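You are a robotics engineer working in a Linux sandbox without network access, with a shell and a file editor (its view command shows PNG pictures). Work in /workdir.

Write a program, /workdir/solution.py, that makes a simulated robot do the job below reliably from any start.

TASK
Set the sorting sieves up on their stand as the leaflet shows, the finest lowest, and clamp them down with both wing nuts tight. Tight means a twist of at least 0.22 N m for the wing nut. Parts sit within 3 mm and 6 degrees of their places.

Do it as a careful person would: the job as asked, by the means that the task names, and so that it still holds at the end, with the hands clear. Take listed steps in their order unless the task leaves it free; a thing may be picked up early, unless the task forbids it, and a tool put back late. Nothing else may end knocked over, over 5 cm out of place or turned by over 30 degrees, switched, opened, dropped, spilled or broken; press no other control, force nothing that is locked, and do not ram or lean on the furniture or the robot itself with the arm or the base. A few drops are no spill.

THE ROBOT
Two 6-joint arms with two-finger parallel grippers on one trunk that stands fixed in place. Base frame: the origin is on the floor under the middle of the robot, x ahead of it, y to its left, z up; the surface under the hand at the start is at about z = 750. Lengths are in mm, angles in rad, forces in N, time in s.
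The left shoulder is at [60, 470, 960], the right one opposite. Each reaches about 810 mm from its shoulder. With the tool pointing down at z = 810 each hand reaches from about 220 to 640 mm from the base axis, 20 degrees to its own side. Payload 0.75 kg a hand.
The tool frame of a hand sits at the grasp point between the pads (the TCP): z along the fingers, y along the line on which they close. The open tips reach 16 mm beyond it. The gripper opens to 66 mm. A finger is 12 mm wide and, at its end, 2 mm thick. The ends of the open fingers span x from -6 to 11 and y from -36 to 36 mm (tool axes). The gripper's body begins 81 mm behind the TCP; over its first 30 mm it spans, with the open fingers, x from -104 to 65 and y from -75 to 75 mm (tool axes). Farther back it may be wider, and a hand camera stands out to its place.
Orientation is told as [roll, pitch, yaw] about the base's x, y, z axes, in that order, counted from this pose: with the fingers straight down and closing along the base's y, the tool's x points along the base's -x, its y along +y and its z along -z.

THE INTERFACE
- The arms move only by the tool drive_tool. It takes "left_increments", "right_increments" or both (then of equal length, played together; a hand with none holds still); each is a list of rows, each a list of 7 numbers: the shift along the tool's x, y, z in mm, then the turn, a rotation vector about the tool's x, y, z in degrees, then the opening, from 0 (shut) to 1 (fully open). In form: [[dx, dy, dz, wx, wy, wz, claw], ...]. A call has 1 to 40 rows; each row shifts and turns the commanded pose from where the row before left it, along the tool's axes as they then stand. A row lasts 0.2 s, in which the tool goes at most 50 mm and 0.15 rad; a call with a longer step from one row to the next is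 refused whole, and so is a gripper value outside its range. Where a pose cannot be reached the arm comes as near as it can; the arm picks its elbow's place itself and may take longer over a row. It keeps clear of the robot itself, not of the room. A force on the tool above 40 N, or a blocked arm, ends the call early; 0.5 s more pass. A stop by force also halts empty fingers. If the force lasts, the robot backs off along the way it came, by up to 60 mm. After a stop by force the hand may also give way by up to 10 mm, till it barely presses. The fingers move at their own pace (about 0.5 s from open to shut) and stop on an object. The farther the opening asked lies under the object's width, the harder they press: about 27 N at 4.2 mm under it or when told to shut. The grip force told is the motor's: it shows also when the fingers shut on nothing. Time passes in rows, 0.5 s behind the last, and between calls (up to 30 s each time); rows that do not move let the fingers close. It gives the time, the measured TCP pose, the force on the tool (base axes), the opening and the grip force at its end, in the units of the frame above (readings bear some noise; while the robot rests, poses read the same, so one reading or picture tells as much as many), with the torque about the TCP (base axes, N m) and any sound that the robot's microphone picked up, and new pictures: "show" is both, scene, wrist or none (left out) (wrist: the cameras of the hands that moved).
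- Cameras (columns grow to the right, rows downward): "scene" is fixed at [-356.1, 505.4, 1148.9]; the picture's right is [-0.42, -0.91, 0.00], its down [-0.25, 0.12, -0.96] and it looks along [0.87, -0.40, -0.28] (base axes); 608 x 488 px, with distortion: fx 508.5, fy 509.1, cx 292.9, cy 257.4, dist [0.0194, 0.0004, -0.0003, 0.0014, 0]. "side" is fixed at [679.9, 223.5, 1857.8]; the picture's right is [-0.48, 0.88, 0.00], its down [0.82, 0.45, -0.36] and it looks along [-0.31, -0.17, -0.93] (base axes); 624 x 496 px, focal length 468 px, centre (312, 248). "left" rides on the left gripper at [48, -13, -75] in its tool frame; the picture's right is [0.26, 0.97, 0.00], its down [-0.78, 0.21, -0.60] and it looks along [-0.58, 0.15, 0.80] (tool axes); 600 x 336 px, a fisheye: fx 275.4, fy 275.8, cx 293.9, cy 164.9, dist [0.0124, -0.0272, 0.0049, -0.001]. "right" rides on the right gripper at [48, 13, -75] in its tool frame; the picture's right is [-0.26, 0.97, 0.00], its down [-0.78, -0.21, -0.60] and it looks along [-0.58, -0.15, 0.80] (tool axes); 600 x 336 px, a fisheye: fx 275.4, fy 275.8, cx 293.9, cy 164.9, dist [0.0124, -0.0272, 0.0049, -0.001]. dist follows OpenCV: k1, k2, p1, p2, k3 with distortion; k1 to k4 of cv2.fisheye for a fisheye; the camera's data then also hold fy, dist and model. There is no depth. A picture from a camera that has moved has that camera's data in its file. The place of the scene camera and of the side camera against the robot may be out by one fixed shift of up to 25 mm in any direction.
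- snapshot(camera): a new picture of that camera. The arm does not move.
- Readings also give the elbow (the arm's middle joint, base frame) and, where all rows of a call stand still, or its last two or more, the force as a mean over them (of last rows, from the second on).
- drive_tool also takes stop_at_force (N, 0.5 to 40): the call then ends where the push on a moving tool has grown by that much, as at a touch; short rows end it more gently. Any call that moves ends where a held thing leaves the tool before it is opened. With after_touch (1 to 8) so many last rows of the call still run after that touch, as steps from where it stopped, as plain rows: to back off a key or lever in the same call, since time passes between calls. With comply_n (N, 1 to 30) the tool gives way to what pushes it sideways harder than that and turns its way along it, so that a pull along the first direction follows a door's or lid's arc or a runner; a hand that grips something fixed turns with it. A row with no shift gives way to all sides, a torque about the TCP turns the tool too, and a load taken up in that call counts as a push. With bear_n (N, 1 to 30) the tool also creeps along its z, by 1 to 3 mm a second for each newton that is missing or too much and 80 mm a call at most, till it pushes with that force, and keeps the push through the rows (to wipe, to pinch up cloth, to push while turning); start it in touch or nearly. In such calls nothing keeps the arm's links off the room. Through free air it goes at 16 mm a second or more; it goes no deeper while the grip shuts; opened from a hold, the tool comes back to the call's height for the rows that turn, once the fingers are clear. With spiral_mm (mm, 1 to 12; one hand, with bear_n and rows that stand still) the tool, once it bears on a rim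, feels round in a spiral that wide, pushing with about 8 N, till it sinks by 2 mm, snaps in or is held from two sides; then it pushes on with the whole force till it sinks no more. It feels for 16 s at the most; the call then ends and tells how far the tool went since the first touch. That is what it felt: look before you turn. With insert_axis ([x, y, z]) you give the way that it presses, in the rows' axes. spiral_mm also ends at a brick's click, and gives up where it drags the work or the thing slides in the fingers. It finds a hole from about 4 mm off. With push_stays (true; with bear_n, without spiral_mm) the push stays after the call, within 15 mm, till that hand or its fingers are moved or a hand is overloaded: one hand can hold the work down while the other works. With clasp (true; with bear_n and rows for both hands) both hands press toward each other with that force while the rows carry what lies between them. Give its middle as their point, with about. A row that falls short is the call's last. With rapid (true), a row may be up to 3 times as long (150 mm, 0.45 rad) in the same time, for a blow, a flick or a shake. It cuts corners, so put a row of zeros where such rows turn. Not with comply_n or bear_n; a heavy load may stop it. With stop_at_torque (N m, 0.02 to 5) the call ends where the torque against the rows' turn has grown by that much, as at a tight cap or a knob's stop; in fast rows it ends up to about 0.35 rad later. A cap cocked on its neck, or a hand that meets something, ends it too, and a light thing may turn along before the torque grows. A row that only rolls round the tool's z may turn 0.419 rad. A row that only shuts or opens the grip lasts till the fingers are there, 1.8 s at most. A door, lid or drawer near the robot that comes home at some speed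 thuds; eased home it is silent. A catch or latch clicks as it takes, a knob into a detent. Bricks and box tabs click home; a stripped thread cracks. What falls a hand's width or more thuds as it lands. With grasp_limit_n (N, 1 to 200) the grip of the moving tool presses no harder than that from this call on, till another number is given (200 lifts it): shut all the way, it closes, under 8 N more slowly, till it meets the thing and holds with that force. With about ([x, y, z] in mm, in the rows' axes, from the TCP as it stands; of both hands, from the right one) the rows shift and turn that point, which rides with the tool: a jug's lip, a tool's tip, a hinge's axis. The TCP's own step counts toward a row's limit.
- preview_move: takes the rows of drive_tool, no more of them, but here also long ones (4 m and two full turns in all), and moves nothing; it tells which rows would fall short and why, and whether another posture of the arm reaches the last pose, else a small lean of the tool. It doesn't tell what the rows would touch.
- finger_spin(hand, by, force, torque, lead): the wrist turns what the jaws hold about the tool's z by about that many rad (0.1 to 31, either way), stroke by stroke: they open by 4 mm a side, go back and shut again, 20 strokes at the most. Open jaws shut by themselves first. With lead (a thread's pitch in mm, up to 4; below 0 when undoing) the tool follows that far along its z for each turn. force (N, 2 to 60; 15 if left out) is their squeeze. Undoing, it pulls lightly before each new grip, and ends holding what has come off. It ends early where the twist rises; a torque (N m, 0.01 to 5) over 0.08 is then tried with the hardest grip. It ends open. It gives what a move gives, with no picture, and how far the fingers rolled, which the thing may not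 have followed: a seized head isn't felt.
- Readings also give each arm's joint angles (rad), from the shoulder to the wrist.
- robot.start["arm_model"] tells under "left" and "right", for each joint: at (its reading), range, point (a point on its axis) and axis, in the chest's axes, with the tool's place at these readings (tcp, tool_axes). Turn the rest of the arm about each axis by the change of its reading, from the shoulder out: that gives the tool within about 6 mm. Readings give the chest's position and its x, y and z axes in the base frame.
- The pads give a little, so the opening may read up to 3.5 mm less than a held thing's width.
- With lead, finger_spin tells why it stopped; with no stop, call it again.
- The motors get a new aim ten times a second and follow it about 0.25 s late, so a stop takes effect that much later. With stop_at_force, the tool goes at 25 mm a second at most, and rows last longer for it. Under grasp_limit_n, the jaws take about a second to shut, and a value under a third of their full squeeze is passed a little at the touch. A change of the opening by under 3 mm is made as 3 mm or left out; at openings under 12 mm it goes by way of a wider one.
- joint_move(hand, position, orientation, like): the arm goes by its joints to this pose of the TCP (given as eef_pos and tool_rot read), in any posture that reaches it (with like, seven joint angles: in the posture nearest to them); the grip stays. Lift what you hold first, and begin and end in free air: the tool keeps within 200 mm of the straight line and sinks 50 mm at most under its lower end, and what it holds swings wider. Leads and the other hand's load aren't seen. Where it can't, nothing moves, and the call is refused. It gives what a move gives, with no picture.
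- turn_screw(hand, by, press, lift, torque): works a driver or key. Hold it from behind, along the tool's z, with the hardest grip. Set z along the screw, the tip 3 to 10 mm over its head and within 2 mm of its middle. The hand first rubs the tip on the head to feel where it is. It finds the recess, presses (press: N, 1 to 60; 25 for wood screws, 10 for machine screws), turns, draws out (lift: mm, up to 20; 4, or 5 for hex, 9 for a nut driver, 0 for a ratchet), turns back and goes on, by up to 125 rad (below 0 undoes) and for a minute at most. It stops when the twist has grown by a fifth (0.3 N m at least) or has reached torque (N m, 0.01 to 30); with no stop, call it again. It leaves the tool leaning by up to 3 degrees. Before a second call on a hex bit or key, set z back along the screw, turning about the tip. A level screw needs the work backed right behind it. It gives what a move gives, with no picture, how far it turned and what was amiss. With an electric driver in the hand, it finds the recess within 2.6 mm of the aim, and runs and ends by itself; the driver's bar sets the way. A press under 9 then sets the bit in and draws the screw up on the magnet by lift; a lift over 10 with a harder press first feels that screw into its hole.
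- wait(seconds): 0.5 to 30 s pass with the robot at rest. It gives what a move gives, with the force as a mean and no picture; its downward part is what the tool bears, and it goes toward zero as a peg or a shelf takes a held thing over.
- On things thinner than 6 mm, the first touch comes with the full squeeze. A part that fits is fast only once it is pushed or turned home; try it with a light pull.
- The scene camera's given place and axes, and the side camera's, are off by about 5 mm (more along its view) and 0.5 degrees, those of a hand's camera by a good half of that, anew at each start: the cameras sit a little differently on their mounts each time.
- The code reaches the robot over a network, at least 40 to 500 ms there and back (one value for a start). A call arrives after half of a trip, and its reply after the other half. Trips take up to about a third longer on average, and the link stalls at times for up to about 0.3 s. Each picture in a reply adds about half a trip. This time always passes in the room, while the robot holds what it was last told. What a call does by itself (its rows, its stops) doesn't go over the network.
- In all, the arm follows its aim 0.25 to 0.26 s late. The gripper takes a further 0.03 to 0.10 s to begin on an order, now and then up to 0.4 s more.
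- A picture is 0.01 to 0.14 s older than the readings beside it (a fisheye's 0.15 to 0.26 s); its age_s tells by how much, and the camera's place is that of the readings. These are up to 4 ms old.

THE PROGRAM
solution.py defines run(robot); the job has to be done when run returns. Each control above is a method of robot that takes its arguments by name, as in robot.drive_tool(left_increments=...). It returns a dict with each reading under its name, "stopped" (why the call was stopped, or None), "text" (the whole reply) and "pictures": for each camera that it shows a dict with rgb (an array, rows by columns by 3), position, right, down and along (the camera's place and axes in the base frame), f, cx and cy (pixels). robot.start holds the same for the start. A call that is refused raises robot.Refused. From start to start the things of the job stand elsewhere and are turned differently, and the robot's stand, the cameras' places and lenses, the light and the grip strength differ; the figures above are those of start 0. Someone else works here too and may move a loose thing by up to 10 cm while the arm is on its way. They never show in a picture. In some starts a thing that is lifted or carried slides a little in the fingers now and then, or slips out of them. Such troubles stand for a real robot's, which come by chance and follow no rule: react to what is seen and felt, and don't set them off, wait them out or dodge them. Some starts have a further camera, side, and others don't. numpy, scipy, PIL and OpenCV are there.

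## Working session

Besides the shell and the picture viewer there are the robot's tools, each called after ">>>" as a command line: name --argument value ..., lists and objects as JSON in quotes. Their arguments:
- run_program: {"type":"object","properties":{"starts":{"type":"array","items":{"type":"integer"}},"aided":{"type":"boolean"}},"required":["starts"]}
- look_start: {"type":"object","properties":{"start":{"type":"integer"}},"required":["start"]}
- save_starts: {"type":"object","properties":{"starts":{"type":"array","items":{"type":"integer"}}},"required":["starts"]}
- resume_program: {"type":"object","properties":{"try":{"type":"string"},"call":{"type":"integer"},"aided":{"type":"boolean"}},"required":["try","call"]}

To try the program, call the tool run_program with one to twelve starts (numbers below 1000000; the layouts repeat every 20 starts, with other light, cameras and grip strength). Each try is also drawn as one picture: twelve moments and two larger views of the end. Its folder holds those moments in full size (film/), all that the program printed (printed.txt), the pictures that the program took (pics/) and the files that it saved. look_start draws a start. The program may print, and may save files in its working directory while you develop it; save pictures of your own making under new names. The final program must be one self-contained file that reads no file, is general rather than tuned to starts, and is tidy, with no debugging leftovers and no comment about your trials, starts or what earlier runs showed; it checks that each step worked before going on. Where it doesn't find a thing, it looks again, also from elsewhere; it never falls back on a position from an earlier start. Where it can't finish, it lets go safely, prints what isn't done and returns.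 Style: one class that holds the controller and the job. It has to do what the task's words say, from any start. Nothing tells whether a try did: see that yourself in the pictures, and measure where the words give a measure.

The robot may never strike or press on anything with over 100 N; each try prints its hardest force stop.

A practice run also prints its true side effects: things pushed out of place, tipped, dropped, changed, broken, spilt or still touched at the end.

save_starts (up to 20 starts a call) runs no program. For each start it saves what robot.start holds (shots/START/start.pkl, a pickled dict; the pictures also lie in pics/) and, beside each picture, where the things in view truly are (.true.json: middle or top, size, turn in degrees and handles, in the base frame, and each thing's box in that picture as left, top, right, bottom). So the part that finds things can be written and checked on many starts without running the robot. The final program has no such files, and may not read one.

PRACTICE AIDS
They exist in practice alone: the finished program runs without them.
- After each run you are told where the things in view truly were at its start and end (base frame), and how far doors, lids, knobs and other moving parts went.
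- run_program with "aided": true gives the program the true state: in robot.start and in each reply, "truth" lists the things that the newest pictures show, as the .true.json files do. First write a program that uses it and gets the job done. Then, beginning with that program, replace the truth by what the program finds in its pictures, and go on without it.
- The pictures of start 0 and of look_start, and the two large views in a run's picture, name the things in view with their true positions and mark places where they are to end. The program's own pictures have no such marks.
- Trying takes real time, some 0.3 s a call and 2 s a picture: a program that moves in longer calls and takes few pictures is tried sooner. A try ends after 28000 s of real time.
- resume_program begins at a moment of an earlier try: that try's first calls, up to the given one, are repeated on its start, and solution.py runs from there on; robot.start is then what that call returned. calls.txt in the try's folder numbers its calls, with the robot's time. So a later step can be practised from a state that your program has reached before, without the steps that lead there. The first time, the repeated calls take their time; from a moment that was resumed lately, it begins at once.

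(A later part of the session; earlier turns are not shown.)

```bash
cd /workdir && ls src dev && wc -l src/*.py dev/*.py
```

```text
dev:
__pycache__
ba.py
ba2.py
ba3.py
base.py
build.sh
cam.py
e1.py
e2.py
e3.py
e4.py
e5.py
e6.py
fit0.py
harness.py
lib.py
mont.py
show.py
tools.py

src:
a_geom.py
b_solids.py
c_models.py
d_vision.py
f_core.py
  189 src/a_geom.py
   86 src/b_solids.py
   52 src/c_models.py
  241 src/d_vision.py
  181 src/f_core.py
   49 dev/ba.py
   49 dev/ba2.py
   49 dev/ba3.py
   91 dev/base.py
   31 dev/cam.py
   35 dev/e1.py
   39 dev/e2.py
   37 dev/e3.py
   47 dev/e4.py
   20 dev/e5.py
   21 dev/e6.py
   88 dev/fit0.py
   31 dev/harness.py
    5 dev/lib.py
   17 dev/mont.py
   15 dev/show.py
   36 dev/tools.py
 1409 total
```

```bash
cd /workdir && cat src/a_geom.py src/b_solids.py src/c_models.py
```

```text
"""Stack the sorting sieves on their stand and clamp them with the yoke and both wing nuts.

The arms' readings are too coarse for this work, so the hand cameras guide it. Solid models of
the things are fitted to the edges in the pictures; the same fits keep each arm calibrated.
One hand works while the other one watches. Lengths are in mm and angles in rad.
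"""
import itertools
import math
from types import SimpleNamespace as Record

import cv2
import numpy as np
from scipy.linalg import block_diag
from scipy.ndimage import gaussian_filter1d
from scipy.spatial import ConvexHull
from scipy.spatial.transform import Rotation

DEG = math.pi / 180
X, Y, Z = np.eye(3)
HANDS = ('left', 'right')
SIDE = {'left': 1, 'right': -1}
OTHER = {'left': 'right', 'right': 'left'}


# ---------------------------------------------------------------- poses

def unit(v):
    return v / (np.linalg.norm(v, axis=-1, keepdims=True) + 1e-12)


def norm(v):
    return float(np.linalg.norm(v))


def wrap(angle, period=2 * math.pi):
    return (angle + period / 2) % period - period / 2


def heading(v):
    return math.atan2(v[1], v[0])


def compass(angle):
    return np.array([math.cos(angle), math.sin(angle), 0.0])


def turn(vector):
    return cv2.Rodrigues(np.asarray(vector, float))[0]


def turn_vector(R):
    return Rotation.from_matrix(R).as_rotvec()


def turn_between(a, b):
    axis = np.cross(a, b)
    return turn(unit(axis) * math.atan2(norm(axis), np.dot(a, b)))


def pose(R=np.eye(3), p=(0, 0, 0)):
    T = np.eye(4)
    T[:3, :3], T[:3, 3] = R, p
    return T


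def inverse(T):
    return pose(T[:3, :3].T, -T[:3, :3].T @ T[:3, 3])


def carry(T, points):
    return np.asarray(points, float) @ T[:3, :3].T + T[:3, 3]


def shifted(T, shift):
    return pose(T[:3, :3], T[:3, 3] + shift)


def nudged(T, twist):
    """T shifted by twist[:3] and turned about its own origin by twist[3:] (base axes)."""
    return pose(turn(twist[3:]) @ T[:3, :3], T[:3, 3] + twist[:3])


def gap(A, B):
    """The twist that nudges A onto B."""
    return np.r_[B[:3, 3] - A[:3, 3], turn_vector(B[:3, :3] @ A[:3, :3].T)]


def lever(offset):
    """Maps a body's twist about one point to its twist about a point that far from there."""
    A = np.eye(6)
    A[:3, 3:] = np.cross(np.eye(3), offset).T
    return A


def spread(shift, tilt, R=np.eye(3)):
    """Covariance of a twist with these standard deviations along and about the axes R."""
    B = block_diag(R * np.asarray(shift, float), R * np.asarray(tilt, float))
    return B @ B.T


def hand_axes(yaw, lean=0.0, toward=None):
    """Tool axes: fingers down, turned by yaw, their tips then swung by lean toward a heading."""
    toward = yaw if toward is None else toward
    return turn(lean * np.cross(compass(toward), Z)) @ turn(yaw * Z) @ np.diag([-1.0, 1.0, -1.0])


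# ---------------------------------------------------------------- the arms

UPPER_ARM, UPPER_ARM_CRANK, FOREARM, WRIST_TO_TCP = 305.85, 0.196, 300.0, 199.75
SHOULDER = {hand: np.array([60.0, 470.0 * SIDE[hand], 960.0]) for hand in HANDS}
JOINT_SIGN = {'left': np.array([-1, 1, 1, -1, 1, -1]), 'right': np.ones(6)}
JOINT_LOW = np.array([-2.0, -1.2, 0.42, -1.9, 0.28, -2.95])
JOINT_HIGH = np.array([2.0, 1.19, 2.9, 1.9, 2.1, 2.95])
FULL_OPENING = 66.0
LEAST_STEP = 1.1  # the motors ignore smaller changes of the commanded pose
USUAL_SAG = np.array([0.0, 12.0, 9.0, 0.0, 1.0, 0.0]) / 1000
FRICTION_LAG = np.array([4.0, 10.0, 8.0, 2.0, 2.0, 4.5]) / 1000
JOINT_SCATTER = np.array([1.5, 2.0, 3.0, 0.5, 0.5, 1.5]) / 1000
MOUNT = {hand: pose(Rotation.from_matrix([[0.256 * s, -0.777, -0.575], [0.967, 0.206 * s, 0.153 * s],
                                          [0.0, -0.595, 0.8035]]).as_matrix(), (48.4, -12.8 * s, -74.7))
         for hand, s in SIDE.items()}
# How far off these may be: the arm's foot, its joints' zeros, the camera's mount, and a rest
# that changes with the posture.
ARM_ERRORS = np.array([12, 12, 2.5, 0.004, 0.004, 0.02] + [0.03] * 6
                      + [3] * 3 + [0.006] * 3 + [0.7] * 3 + [0.0025] * 3)


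def chain(hand, q):
    """The tool's pose, and a point on each joint's axis with that axis."""
    waist = turn(q[0] * Z)
    elbow = SHOULDER[hand] + waist @ turn((q[1] + UPPER_ARM_CRANK) * Y) @ (UPPER_ARM * Z)
    fore = waist @ turn((q[1] + q[2] - math.pi / 2) * Y)
    wrist = elbow + FOREARM * fore[:, 0]
    bent = fore @ turn(q[3] * X) @ turn(q[4] * Y)
    R = bent @ turn(q[5] * X) @ turn(math.pi / 2 * Y)
    points = np.array([SHOULDER[hand], SHOULDER[hand], elbow, wrist, wrist, wrist])
    axes = np.array([Z, waist[:, 1], waist[:, 1], fore[:, 0], bent[:, 1], bent[:, 0]])
    return pose(R, wrist + WRIST_TO_TCP * R[:, 2]), points, axes


def tool_pose(hand, q):
    return chain(hand, q)[0]


def jacobian(hand, q, at):
    """The twist of a frame at this point of the hand for each joint's turn."""
    _, points, axes = chain(hand, q)
    return np.vstack([np.cross(axes, at - points).T, axes.T])


def joints_at(hand, T):
    """The joint angles, elbow up, that come nearest to the tool pose T."""
    d = T[:3, 3] - WRIST_TO_TCP * T[:3, 2] - SHOULDER[hand]
    cosine = min(1.0, max(-1.0, (d @ d - UPPER_ARM ** 2 - FOREARM ** 2) / (2 * UPPER_ARM * FOREARM)))
    bend = math.acos(cosine)
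    lean = (math.atan2(math.hypot(d[0], d[1]), d[2])
            - math.atan2(FOREARM * math.sin(bend), UPPER_ARM + FOREARM * cosine))
    fore = turn(heading(d) * Z) @ turn((lean + bend - math.pi / 2) * Y)
    M = fore.T @ T[:3, :3] @ turn(-math.pi / 2 * Y)
    return np.array([heading(d), lean - UPPER_ARM_CRANK, bend + UPPER_ARM_CRANK,
                     math.atan2(M[1, 0], -M[2, 0]), math.acos(min(1.0, max(-1.0, M[0, 0]))),
                     math.atan2(M[0, 1], M[0, 2])])


def joint_room(q):
    """How far the nearest joint is from the end of its working range."""
    return float(np.minimum(q - JOINT_LOW, JOINT_HIGH - q).min())


def fewest_joints(J, error):
    """The joint steps that undo most of an error, given that each joint that moves also scatters."""
    def outcome(chosen):
        step = np.zeros(6)
        step[chosen] = np.linalg.solve(J[:, chosen].T @ J[:, chosen] + 100 * np.eye(len(chosen)), J[:, chosen].T @ error)
        return norm(error - J @ step) ** 2 + ((J * JOINT_SCATTER)[:, chosen] ** 2).sum(), step

    subsets = (list(c) for n in range(1, 7) for c in itertools.combinations(range(6), n))
    return min(map(outcome, subsets), key=lambda result: result[0])[1]


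def eased(length, pace):
    """Shares of a way, one for each row, with a gentle start and a gentler end."""
    for count in itertools.count(1):
        k = np.arange(count)
        steps = np.minimum(pace, np.minimum(9.0 * (k + 1), 2.5 * (count - k) ** 1.7))
        if steps.sum() >= length:
            return np.cumsum(steps) / steps.sum()


# ---------------------------------------------------------------- solids

def stroke(a, b, pitch):
    """Points about pitch apart between a and b."""
    n = max(1, round(norm(b - a) / pitch))
    return a + np.outer((np.arange(n) + 0.5) / n, b - a)


def solid(corners, planes, edges, paint, radius=None, ends=None, hollow=False):
    """A convex piece. Each row of its edges holds a point, the edge's way and both faces' normals."""
    middle = corners.mean(0)
    return Record(corners=corners, planes=np.array(planes), edges=np.array(edges), paint=paint,
                  middle=middle, size=np.linalg.norm(corners - middle, axis=1).max(),
                  radius=radius, ends=ends, hollow=hollow)


def hull(corners, paint=None, pitch=4.0):
    corners = np.array(corners, float)
    mesh = ConvexHull(corners)
    edges = []
    for i, neighbours in enumerate(mesh.neighbors):
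        for j in neighbours[neighbours > i]:
            first, second = mesh.equations[[i, j], :3]
            if first @ second < 0.999:
                a, b = corners[np.intersect1d(mesh.simplices[i], mesh.simplices[j])]
                edges += [(p, unit(b - a), first, second) for p in stroke(a, b, pitch)]
    return solid(corners, np.unique(mesh.equations.round(5), axis=0), edges, paint)


def box(xs, ys, zs, paint=None, pitch=4.0):
    return hull(list(itertools.product(xs, ys, zs)), paint, pitch)


def drum(radius, low, high, paint=None, y=0.0, count=48, hollow=False):
    """An upright cylinder; a hollow one is a hole in another piece."""
    ring = np.array([compass(a) for a in np.arange(count) * 2 * math.pi / count])
    ends = np.array([[0, y, low], [0, y, high]], float)
    out = -1 if hollow else 1
    edges = [(end + radius * r, np.cross(Z, r), out * r, up)
             for end, up in zip(ends, (-Z, Z)) for r in ring]
    facets = np.array([compass(a) for a in np.arange(32) * math.pi / 16])
    planes = [(*r, -0.995 * radius - r[1] * y) for r in facets] + [(0, 0, -1, low), (0, 0, 1, -high)]
    return solid(np.vstack([end + radius * facets for end in ends]), planes, edges, paint, radius, ends, hollow)


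def edges_seen(piece, eye):
    """Points on the piece's edges that face the eye, the way out across each, and if it is outline."""
    points, way, first, second = piece.edges.transpose(1, 0, 2)
    sight = unit(eye - points)
    front = np.stack([(first * sight).sum(1), (second * sight).sum(1)]) > 0
    out = unit(np.cross(way, sight))
    out *= np.sign((out * (first + second)).sum(1) + 1e-9)[:, None]
    keep, outline = front.any(0), ~front.all(0)
    if piece.hollow:
        share = (piece.ends[1, 2] - points[:, 2]) / np.maximum(sight[:, 2], 1e-3)
        keep &= np.linalg.norm(points + share[:, None] * sight - piece.ends[1], axis=1) < piece.radius + 0.01
    points, out, outline = points[keep], out[keep], outline[keep]
    if piece.radius and not piece.hollow and norm((eye - piece.ends[0])[:2]) > piece.radius * 1.02:
        to_eye = eye - piece.ends[0]
        half = math.acos(piece.radius / norm(to_eye[:2]))
        axis = stroke(*piece.ends, min(4.0, norm(piece.ends[1] - piece.ends[0]) / 5))
        for side in (compass(heading(to_eye) + half), compass(heading(to_eye) - half)):
            points = np.vstack([points, axis + piece.radius * side])
            out = np.vstack([out, np.tile(side, (len(axis), 1))])
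            outline = np.r_[outline, np.ones(len(axis), bool)]
    return points, out, outline


def hides(piece, T, eye, points, grown=0.0):
    """Which points the piece, at T and grown by so much, hides from the eye."""
    back = inverse(T)
    start = piece.planes[:, :3] @ carry(back, eye) + piece.planes[:, 3] - grown
    end = carry(back, points) @ piece.planes[:, :3].T + piece.planes[:, 3] - grown
    crossing = start / np.where(np.abs(start - end) < 1e-9, 1e-9, start - end)
    enter = np.where(start > 0, np.where(end < 0, crossing, 2.0), 0.0).max(1)
    leave = np.where((start <= 0) & (end > 0), crossing, 1.0).min(1)
    return enter < leave


def distance_to(pieces, T, points):
    """A lower bound of the distance from the nearest of the points to the solid at T."""
    local = carry(inverse(T), points)
    return min(float((local @ p.planes[:, :3].T + p.planes[:, 3]).max(1).min())
               for p in pieces if not p.hollow)


# ---------------------------------------------------------------- the kit and the hands

TABLE_TOP, BOARD_TOP = 750.0, 759.0
BOARD_HALF = np.array([114.8, 320.0])
STAND_ON_BOARD = np.array([50.0, 0.0, 0.0])
PLATE_HEIGHT, ROD_OFFSET, ROD_HEIGHT = 11.0, 58.0, 158.0
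SIEVE_RADIUS, SIEVE_WALL, SIEVE_HEIGHT, SIEVE_FOOT = 38.0, 2.5, 34.0, 6.0
LID_HEIGHT, KNOB_RADIUS, KNOB_TOP = 10.0, 8.0, 30.0
YOKE_HALF, YOKE_HEIGHT = np.array([15.9, 71.9]), 10.0
HUB_RADIUS, HUB_HEIGHT, WING_HALF = 7.2, 10.0, 1.5
WING = [(6.5, 2.5), (11.5, 3.2), (17.3, 11.5), (17.4, 16.0), (15.0, 18.5), (11.5, 18.5), (6.5, 9.5)]

BOARD = [box((-BOARD_HALF[0], BOARD_HALF[0]), (-BOARD_HALF[1], BOARD_HALF[1]), (-0.9, -0.7), 'wood', 8)]
STAND = [box((-49.9, 49.9), (-79.6, 79.6), (0, PLATE_HEIGHT), 'slate', 4),
         drum(39.6, PLATE_HEIGHT, 17.0, 'steel'), drum(36.0, PLATE_HEIGHT, 17.0, 'steel', hollow=True),
         *(drum(2.95, PLATE_HEIGHT, ROD_HEIGHT - 1.5, 'steel', side * ROD_OFFSET, 8) for side in (-1, 1))]
LID = [drum(SIEVE_RADIUS, 7.0, LID_HEIGHT, 'white', count=72),
       drum(KNOB_RADIUS, LID_HEIGHT, KNOB_TOP, 'white', count=16)]
YOKE = [box((-YOKE_HALF[0], YOKE_HALF[0]), (-YOKE_HALF[1], YOKE_HALF[1]), (0, YOKE_HEIGHT), 'red', 3),
        drum(10.1, 0, YOKE_HEIGHT, 'steel', 0, 24, True),
        *(drum(3.7, 0, YOKE_HEIGHT, 'steel', side * ROD_OFFSET, 12, True) for side in (-1, 1))]
NUT = [drum(HUB_RADIUS, 0, HUB_HEIGHT, 'steel', count=32),
       *(hull([(side * r, y, z) for r, z in WING for y in (-WING_HALF, WING_HALF)], 'steel', 1.3)
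         for side in (-1, 1))]


def sieve(paint):
    return [drum(SIEVE_RADIUS, SIEVE_FOOT, SIEVE_HEIGHT, paint, count=72)]


def finger(side):
    """One finger of the shut hand as three pieces, the tip first."""
    sections = [(16, -1, 8.84, 0, 2), (-37, -20, 19.2, 5.1, 25.1), (-44, -24, 25, 6, 28),
                (-55, -24, 26, 7, 28), (-61, -18, 19, 7, 29), (-82, -18, 21, 7, 29)]
    corners = [[(x, side * y, z) for x in (x0, x1) for y in (y0, y1)] for z, x0, x1, y0, y1 in sections]
    return [hull(np.vstack(corners[a:b]), 'black', pitch) for a, b, pitch in ((0, 2, 1.5), (1, 5, 9), (4, 6, 9))]


FINGERS = {side: finger(side) for side in (-1, 1)}
FINGERTIP = np.array([3.9, 0.0, 16.0])
PALM = {hand: [hull([(x, y, z) for z in (-108, -81) for side in (-1, 1)
                     for x, y in ((-33, side * 25), (37, side * 25), (-20, side * 75), (24, side * 75))], pitch=10),
               box((30, 66), (-13 * SIDE[hand] - 14, -13 * SIDE[hand] + 14), (-100, -70), pitch=10),
               box((-106, -52), (-24, 24), (-152, -104), pitch=10),
               box((-60, 32), (-32, 32), (-225, -108), pitch=10)] for hand in HANDS}


def hand_solids(hand, T, opening):
    """The hand as (pieces, pose) pairs: both fingers, then the palm."""
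    return [(FINGERS[side], T @ pose(p=side * opening / 2 * Y)) for side in (-1, 1)] + [(PALM[hand], T)]
```

```bash
cd /workdir && cat src/d_vision.py src/f_core.py
```

```text
# ---------------------------------------------------------------- pictures

# Each paint as seen beside the board's wood: a stretch in the plane of log(red / green) and
# log(blue / green), its width, and the range of log brightness.
PAINTS = {
    'wood': ((0.04, -0.12), (-0.09, 0.09), 0.07, (-0.7, 0.7)),
    'slate': ((-0.2, 0.2), (-0.36, 0.37), 0.08, (-4.0, 0.25)),
    'grey': ((-0.14, 0.12), (-0.31, 0.31), 0.07, (-0.7, 1.5)),
    'white': ((-0.13, 0.11), (-0.26, 0.26), 0.07, (-0.3, 1.5)),
    'green': ((-0.5, -0.12), (-1.7, -0.3), 0.17, (-2.0, 1.0)),
    'yellow': ((-0.1, -0.38), (0.15, -1.9), 0.14, (-2.0, 1.0)),
    'blue': ((-0.45, 0.58), (-1.4, 1.05), 0.13, (-2.0, 1.0)),
    'black': ((-0.2, 0.2), (-0.3, 0.3), 0.3, (-4.0, -0.3)),
    'red': ((0.35, 0.17), (1.3, 0.0), 0.16, (-2.0, 1.0)),
}
STRONG_PAINTS = ('wood', 'slate', 'green', 'yellow', 'blue', 'red')
USUAL_WOOD = np.array([160.0, 128.0, 95.0])
EDGE_GAMMA = 1.6


def new_view(shot, T, wood):
    return Record(rgb=np.asarray(shot['rgb'], np.float32), focal=np.array([shot['f'], shot['fy']]),
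                  centre=np.array([shot['cx'], shot['cy']]), dist=np.array(shot['dist']), T=T, wood=wood, hands=[])


def tint(rgb, wood):
    """Two chroma values and the brightness of colours, all as logarithms relative to the wood."""
    rel = np.log(rgb + 10.0) - np.log(wood + 10.0)
    return np.stack([rel[..., 0] - rel[..., 1], rel[..., 2] - rel[..., 1]], -1), rel.mean(-1)


def looks_like(paint, rgb, wood):
    a, b, width, (dark, bright) = (np.array(v) for v in PAINTS[paint])
    chroma, light = tint(rgb, wood)
    along = np.clip((chroma - a) @ (b - a) / ((b - a) @ (b - a)), 0, 1)
    off = np.linalg.norm(chroma - a - along[..., None] * (b - a), axis=-1) / width
    if paint == 'slate':
        off *= np.clip(2.0 + 2.5 * light, 0, 1)
    return np.exp(-0.5 * (off ** 2 + ((light - np.clip(light, dark, bright)) / 0.15) ** 2))


def lens_angle(view, angle):
    return angle * np.polyval([*view.dist[::-1], 1.0], np.minimum(angle, 1.4) ** 2)


def project(view, points):
    local = (points - view.T[:3, 3]) @ view.T[:3, :3]
    off_axis = np.hypot(local[..., 0], local[..., 1]) + 1e-9
    scale = lens_angle(view, np.arctan2(off_axis, local[..., 2])) / off_axis
    return local[..., :2] * scale[..., None] * view.focal + view.centre


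def in_frame(view, pixels, border=4):
    rows, columns = view.rgb.shape[:2]
    return ((pixels > border).all(-1) & (pixels < [columns - 1 - border, rows - 1 - border]).all(-1)
            & (np.linalg.norm(pixels - view.centre, axis=-1) < columns / 2 - 4 - border))


def sample(view, pixels):
    pixels = pixels.astype(np.float32)
    return cv2.remap(view.rgb, pixels[..., 0], pixels[..., 1], cv2.INTER_LINEAR,
                     borderMode=cv2.BORDER_REPLICATE)


def in_sight(view, points, things):
    """Which points lie in the picture, hidden neither by a hand nor by one of the things."""
    eye = view.T[:3, 3]
    seen = in_frame(view, project(view, points))
    rays = unit(points - eye)
    hands = [(pieces, view.T @ T, grown) for pieces, T, grown in view.hands]
    for pieces, T, grown in hands + [(t.pieces, t.T, -0.3) for t in things]:
        for piece in pieces:
            if not piece.hollow:
                miss = np.linalg.norm(np.cross(rays, carry(T, piece.middle) - eye), axis=1)
                near = seen & (miss < piece.size + 2 * abs(grown))
                if near.any():
                    seen[near] = ~hides(piece, T, eye, points[near], grown)
    return seen


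def expected_edges(view, thing, things):
    """The thing's edge points in sight, where they fall and how they shift across the edge."""
    eye = view.T[:3, 3]
    parts = [edges_seen(piece, carry(inverse(thing.T), eye)) for piece in thing.pieces]
    paint = np.concatenate([[piece.paint] * len(part[0]) for piece, part in zip(thing.pieces, parts)])
    points, out, outline = (np.concatenate(column) for column in zip(*parts))
    points, out = carry(thing.T, points), out @ thing.T[:3, :3].T
    seen = in_sight(view, points, things)
    points, out = points[seen], out[seen]
    pixels = project(view, points)
    flow = np.stack([project(view, points + 0.01 * axis) - pixels for axis in (X, Y, Z)], 2) / 0.01
    along = unit(np.einsum('nij,nj->ni', flow, np.cross(out, points - eye)))
    across = along[:, ::-1] * [1, -1]
    across *= np.sign((np.einsum('nij,nj->ni', flow, out) * across).sum(1))[:, None]
    return Record(view=view, thing=thing, points=points, pixels=pixels, along=along, across=across,
                  slope=np.einsum('ni,nij->nj', across, flow), outline=outline[seen], paint=paint[seen])


def scan(edges, reach):
    """Rate each pixel within reach across the expected edges as the true edge."""
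    edges.steps = np.arange(-reach, reach + 1)
    lines = edges.pixels[:, None] + edges.across[:, None] * np.arange(-reach - 2, reach + 3)[:, None]
    colours = sum(sample(edges.view, lines + side * edges.along[:, None]) for side in (-1, 0, 1)) / 3

    def contrast(values):
        change = (values[:, 3:-1] - values[:, 1:-3]) / 2
        grey = change.mean(2, keepdims=True)
        return np.sqrt(grey[..., 0] ** 2 + 3 * ((change - grey) ** 2).sum(2))

    strength = contrast(colours)
    edges.sharp = contrast((colours / 255) ** EDGE_GAMMA)
    edges.rating = strength ** 2 / (strength ** 2 + 30) * (0.6 + 0.4 * strength / (strength + 25))
    for paint in set(edges.paint) & set(PAINTS):
        rows = edges.paint == paint
        like = looks_like(paint, colours[rows], edges.view.wood)
        edges.rating[rows] *= 0.1 + 0.9 * like[:, :-4]
        if paint in STRONG_PAINTS:
            edges.rating[rows] *= np.where(edges.outline[rows, None], 1 - 0.7 * like[:, 4:], 0.1 + 0.9 * like[:, 4:])
    return edges


def nearest_edge(edges, sigma):
    """For each scanned point, the offset of the likeliest edge and the trust in it."""
    sharp, rows = edges.sharp, np.arange(len(edges.points))
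    peaks = (sharp[:, 1:-1] >= sharp[:, :-2]) & (sharp[:, 1:-1] > sharp[:, 2:])
    score = peaks * edges.rating[:, 1:-1] * np.exp(-0.5 * (edges.steps[1:-1] / sigma) ** 2)
    best = score.argmax(1) + 1
    before, at, after = (sharp[rows, best + k] for k in (-1, 0, 1))
    offset = edges.steps[best] + np.clip(0.5 * (before - after) / (before - 2 * at + after - 1e-9), -0.5, 0.5)
    return offset, edges.rating[rows, best] * (score.max(1) > 0)


def edge_jacobian(edges, movers):
    """How far each edge point moves across its edge with the twists of the movers (views, things)."""
    J = np.zeros((len(edges.points), 6 * len(movers)))
    for k, mover in enumerate(movers):
        if mover is edges.view or mover is edges.thing:
            moment = np.cross(edges.points - mover.T[:3, 3], edges.slope)
            J[:, 6 * k:6 * k + 6] = np.c_[edges.slope, moment] * (1 if mover is edges.thing else -1)
    return J


def all_edges(pairs, things):
    found = (expected_edges(view, thing, things) for view, thing in pairs)
    return [edges for edges in found if len(edges.points)]


def search_pose(mover, cov, pairs, things, seed):
    """Move one view or thing, by a narrowing random search, to where outlines match best."""
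    rng, start, weight = np.random.default_rng(seed), mover.T, np.linalg.inv(cov)
    for share in (1.0, 0.25):
        found = all_edges(pairs, things)
        if not found:
            return
        outline = np.concatenate([e.outline & ((e.paint != 'steel') | (e.thing is mover)) for e in found])
        J = np.vstack([edge_jacobian(e, [mover]) for e in found])[outline]
        if len(J) < 12:
            return
        mean, scatter = np.zeros(6), cov * (1.5 * share) ** 2
        blur = float(np.median(np.sqrt((J @ scatter * J).sum(1))))
        reach = int(np.clip(3 * blur, 6, 50))
        rating = np.vstack([scan(e, reach).rating for e in found])[outline]
        rating[:, [0, -1]] = 0
        for _ in range(8):
            if blur < 0.9:
                break
            width = max(1.0, 0.4 * blur)
            soft = np.tanh(gaussian_filter1d(rating, width, axis=1, mode='constant') * width)
            tries = rng.multivariate_normal(mean, scatter, 500, check_valid='ignore')
            hits = np.clip(np.rint(tries @ J.T).astype(int) + reach, 0, 2 * reach)
            total = tries + gap(start, mover.T)
            score = soft[np.arange(len(J)), hits].sum(1) - 0.7 * (total @ weight * total).sum(1)
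            best = tries[np.argsort(-score)[:40]]
            mean, scatter = best.mean(0), 1.2 * np.cov(best.T)
            blur = float(np.median(np.sqrt((J @ scatter * J).sum(1))))
        mover.T = nudged(mover.T, mean)


def refine_poses(movers, priors, cov, pairs, things, sigmas=(2.5, 1.6, 1.1, 0.8, 0.8)):
    """Fit the movers together to the nearest edges; gives their covariance afterwards."""
    weight = information = np.linalg.inv(cov)
    for sigma in sigmas:
        found = [scan(e, 8) for e in all_edges(pairs, things)]
        if not found:
            break
        offset, trust = (np.concatenate(c) for c in zip(*(nearest_edge(e, 1.5 * sigma) for e in found)))
        trust = trust * np.concatenate([np.where(e.outline, 1.0, 0.35) for e in found])
        J = np.vstack([edge_jacobian(e, movers) for e in found])
        away = np.concatenate([gap(prior, mover.T) for prior, mover in zip(priors, movers)])
        step = np.zeros(len(away))
        for _ in range(4):
            w = trust / (1 + ((offset - J @ step) / sigma) ** 2) ** 2
            information = J.T @ (J * w[:, None]) + weight
            step = np.linalg.solve(information, J.T @ (w * offset) - weight @ away)
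        for mover, twist in zip(movers, step.reshape(-1, 6)):
            mover.T = nudged(mover.T, twist)
    return np.linalg.inv(information)


def agreement(pairs, things):
    """The share of the outlines that the pictures confirm, and how many points of them were in sight."""
    confirmed = count = 0
    for edges in all_edges(pairs, things):
        offset, trust = nearest_edge(scan(edges, 4), 1.2)
        confirmed += (np.minimum(2 * trust, 1) * np.exp(-(offset / 1.5) ** 4))[edges.outline].sum()
        count += int(edges.outline.sum())
    return confirmed / max(count, 10), count


def fit_pose(mover, cov, pairs, things, searches=1):
    """Fit one view or thing, from where it is and after wider searches, and keep the best fit."""
    prior, fits = mover.T, []
    for seed in range(searches + 1):
        mover.T = prior
        if seed:
            search_pose(mover, cov, pairs, things, seed)
        after = refine_poses([mover], [prior], cov, pairs, things)
        (share, count), away = agreement(pairs, things), gap(prior, mover.T)
        fits.append(Record(T=mover.T, cov=after, share=share, count=count,
                           merit=share - 0.7 * away @ np.linalg.solve(cov, away) / max(count, 30)))
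    best = max(fits, key=lambda fit: fit.merit)
    mover.T = best.T
    return best


def ground_grid(T, xs, ys, height):
    """Points over a grid in the level frame T, at this height."""
    grid = carry(T, np.stack([*np.meshgrid(xs, ys, indexing='ij'), np.zeros((len(xs), len(ys)))], -1))
    grid[..., 2] = height
    return grid


def overhead(view, grid, things):
    """The picture laid out on the grid, and where it shows the grid."""
    coarse = grid[::3, ::3]
    seen = in_sight(view, coarse.reshape(-1, 3), things).reshape(coarse.shape[:2])
    seen = cv2.erode(seen.astype(np.uint8), np.ones((2, 2), np.uint8), anchor=(0, 0))
    seen = seen.repeat(3, 0).repeat(3, 1)[:grid.shape[0], :grid.shape[1]]
    return sample(view, project(view, grid)), seen > 0


# ---------------------------------------------------------------- the controller

class Setback(Exception):
    """A step did not work out."""


class SieveJob:
    """Drives both arms, keeps track of the things and does the job."""

    def __init__(self, robot):
        self.robot = robot
        self.things, self.anchors = [], []
        self.arms = {hand: Record(
            claw=1.0, held=None, mount=MOUNT[hand], wood=USUAL_WOOD, last_seen=None,
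            lag={way: USUAL_SAG - way * FRICTION_LAG for way in (1, -1)}, aim=None,
            errors=np.zeros(24), cov=np.diag(ARM_ERRORS ** 2)) for hand in HANDS}
        self.read(robot.start)

    # ------------------------------------------------------------ where the hands are

    def read(self, reply):
        self.reply = reply
        for hand, arm in self.arms.items():
            R = Rotation.from_euler('xyz', reply[hand + '_tool_rot']).as_matrix() @ hand_axes(0.0)
            arm.read = pose(R, reply[hand + '_eef_pos'])
            arm.q = joints_at(hand, arm.read)
            arm.opening = reply[hand + '_grip_width']
            arm.force = np.array(reply.get(hand + '_mean force', reply[hand + '_ft_force']))
            arm.moment = np.array(reply[hand + '_moment'])

    def camera(self, hand, q=None):
        """The true pose of a hand's camera at these joint readings."""
        arm = self.arms[hand]
        foot, joints, mount, rest = arm.errors.reshape(4, 6)
        shoulder = pose(p=SHOULDER[hand])
        T = nudged(shoulder, foot) @ inverse(shoulder) @ tool_pose(hand, (arm.q if q is None else q) + joints)
        return nudged(T @ MOUNT[hand] @ nudged(pose(), mount), rest)

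    def tool(self, hand, q=None):
        return self.camera(hand, q) @ inverse(self.arms[hand].mount)

    def solids(self, hand):
        return hand_solids(hand, self.tool(hand), self.arms[hand].opening)

    def joints_for(self, hand, T):
        """The joint readings at which the tool truly has the pose T."""
        arm = self.arms[hand]
        foot, joints, mount, rest = arm.errors.reshape(4, 6)
        shoulder = pose(p=SHOULDER[hand])
        flange = nudged(T @ arm.mount, -rest) @ inverse(MOUNT[hand] @ nudged(pose(), mount))
        return joints_at(hand, shoulder @ inverse(nudged(shoulder, foot)) @ flange) - joints

    # ------------------------------------------------------------ looking

    def picture(self, hand):
        arm, shot = self.arms[hand], self.robot.snapshot(camera=hand)['pictures'][hand]
        view = new_view(shot, self.camera(hand), arm.wood)
        view.hand = hand
        for parts, grown in ((self.solids(hand)[:2], 0.8), (self.solids(OTHER[hand]), 3.0)):
            view.hands += [(pieces, inverse(view.T) @ T, grown) for pieces, T in parts]
        return view

    def find_fingers(self, hand, views):
        """Find how the camera sits on the hand from pictures that show the fingers wide open."""
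        blend = Record(**vars(views[0]))
        blend.rgb, blend.T, blend.hands = np.mean([view.rgb for view in views], axis=0), MOUNT[hand], []
        fingers = [Record(pieces=pieces, T=T) for pieces, T in hand_solids(hand, pose(), FULL_OPENING)[:2]]
        pairs = [(blend, Record(pieces=one.pieces[:1], T=one.T)) for one in fingers]
        self.arms[hand].mount = fit_pose(blend, spread(3, 0.003), pairs, fingers, 4).T

    def camera_doubt(self, hand):
        """How the camera's pose depends on the arm's errors, and its covariance."""
        arm, T = self.arms[hand], self.camera(hand)
        if arm.last_seen is not None:
            kept = np.r_[np.ones(18), np.full(6, math.exp(-0.03 - norm(arm.q - arm.last_seen) / 0.5))]
            arm.errors *= kept
            arm.cov = arm.cov * np.outer(kept, kept) + np.diag((1 - kept ** 2) * ARM_ERRORS ** 2)
        arm.last_seen = arm.q
        H = np.hstack([lever(T[:3, 3] - SHOULDER[hand]), jacobian(hand, arm.q + arm.errors[6:12], T[:3, 3]),
                       block_diag(T[:3, :3], T[:3, :3]), np.eye(6)])
        return H, H @ arm.cov @ H.T

    def calibrate(self, view, H, before, after):
        """Learn the arm's errors from where a picture was truly taken."""
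        arm = self.arms[view.hand]
        gain = arm.cov @ H.T @ np.linalg.inv(before)
        for _ in range(3):
            arm.errors += gain @ gap(self.camera(view.hand), view.T)
        arm.cov -= gain @ (before - after) @ gain.T

    def note_wood(self, view):
        grid = ground_grid(self.board.T, np.arange(-100, 101, 10), np.arange(-305, 306, 10), BOARD_TOP).reshape(-1, 3)
        seen = grid[in_sight(view, grid, self.things[1:])]
        if len(seen) > 60:
            view.wood = self.arms[view.hand].wood = np.median(sample(view, project(view, seen)[None])[0], axis=0)

    def look(self, hand):
        """Take a picture and find from the board and the stand where it was taken."""
        H, cov = self.camera_doubt(hand)
        view = self.picture(hand)
        self.note_wood(view)
        searches = 4 if np.trace(cov[3:, 3:]) > 0.015 ** 2 else 1
        view.fit = fit_pose(view, cov, [(view, thing) for thing in self.anchors], self.things, searches)
        if view.fit.share > 0.55 and view.fit.count > 25 * searches:
            self.calibrate(view, H, cov, view.fit.cov)
        view.T = self.camera(hand)
        return view

    # ------------------------------------------------------------ moving

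    def take_over(self, hand):
        """Make the commanded pose known, at the start or after a stop, by setting it where the arm is."""
        arm = self.arms[hand]
        arm.aim = tool_pose(hand, arm.q - (arm.lag[1] + arm.lag[-1]) / 2)
        angles = Rotation.from_matrix(arm.aim[:3, :3] @ hand_axes(0.0)).as_euler('xyz')
        self.read(self.robot.joint_move(hand=hand, position=arm.aim[:3, 3].tolist(), orientation=angles.tolist()))

    def play(self, hand, aims, **options):
        """Send the commanded pose through these poses; gives why it stopped early, if it did."""
        arm, steps = self.arms[hand], []
        for start, end in zip([arm.aim] + aims, aims):
            twist = gap(start, end)
            rolls = norm(twist[:3]) < 1e-6 and norm(np.cross(twist[3:], end[:3, 2])) < 1e-6
            count = max(1, math.ceil(max(norm(twist[:3]) / 49, norm(twist[3:]) / (0.41 if rolls else 0.148))))
            steps += [nudged(start, twist * (k + 1) / count) for k in range(count)]
        for first in range(0, len(steps), 40):
            chunk = [arm.aim] + steps[first:first + 40]
            moves = [inverse(a) @ b for a, b in zip(chunk, chunk[1:])]
            rows = [np.r_[m[:3, 3], turn_vector(m[:3, :3]) / DEG, arm.claw].round(7).tolist() for m in moves]
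            self.read(self.robot.drive_tool(**{hand + '_increments': rows}, **options))
            arm.aim = chunk[-1]
            stopped = self.reply['stopped']
            if stopped:
                self.take_over(hand)
                return stopped
        return None

    def follow(self, hand, path, learn=True, **options):
        """Go through these joint readings, each joint's aim leading by what its friction holds back."""
        arm, aims, way = self.arms[hand], [], np.zeros(6)
        for before, q in zip([arm.q] + path, path):
            way = np.where(np.abs(q - before) > 1e-5, np.sign(q - before), way)
            lag = (arm.lag[1] * (1 + way) + arm.lag[-1] * (1 - way)) / 2
            aims.append(tool_pose(hand, q - lag))
        if len(aims) == 1 and norm(gap(arm.aim, aims[0])[:3]) < LEAST_STEP:
            aims.insert(0, shifted(aims[0], 2 * LEAST_STEP * Z))
        stopped = self.play(hand, aims, **options)
        if learn and not stopped:
            miss = np.clip(arm.q - path[-1], -0.02, 0.02)
            for sign in (1, -1):
                arm.lag[sign] += np.r_[0.5 * (way == sign)[:3] + 0.1 * (way == -sign)[:3], [0.3] * 3] * miss
        return stopped

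    def glide(self, hand, T, pace=30.0, **options):
        """Go straight to a tool pose, easing in and out; pace is in mm a row."""
        start = self.tool(hand)
        twist = gap(start, T)
        length = max(norm(twist[:3]), 280 * norm(twist[3:]))
        path = [self.joints_for(hand, nudged(start, twist * share)) for share in eased(length, pace)]
        return self.follow(hand, path, **options)

    def settle(self, hand, T, point=FINGERTIP, slack=(0.6, 1.2, 0.02), tries=5):
        """Bring a point of the hand to where the pose T puts it, moving as few joints as will do.

        slack is what may remain of the error sideways, in height and in turn."""
        arm = self.arms[hand]
        scale = 1 / np.repeat(slack, (2, 1, 3))
        for attempt in range(tries + 1):
            here = self.tool(hand) @ pose(p=point)
            error = gap(here, T @ pose(p=point)) * scale
            if max(norm(error[:2]), abs(error[2]), norm(error[3:])) < 1:
                return True
            if attempt < tries:
                self.follow(hand, [arm.q + fewest_joints(jacobian(hand, arm.q, here[:3, 3]) * scale[:, None], error)])
        return False

    def fingers(self, hand, opening, **options):
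        arm = self.arms[hand]
        arm.claw = float(np.clip(opening / FULL_OPENING, 0, 1))
        self.play(hand, [arm.aim], **options)
```

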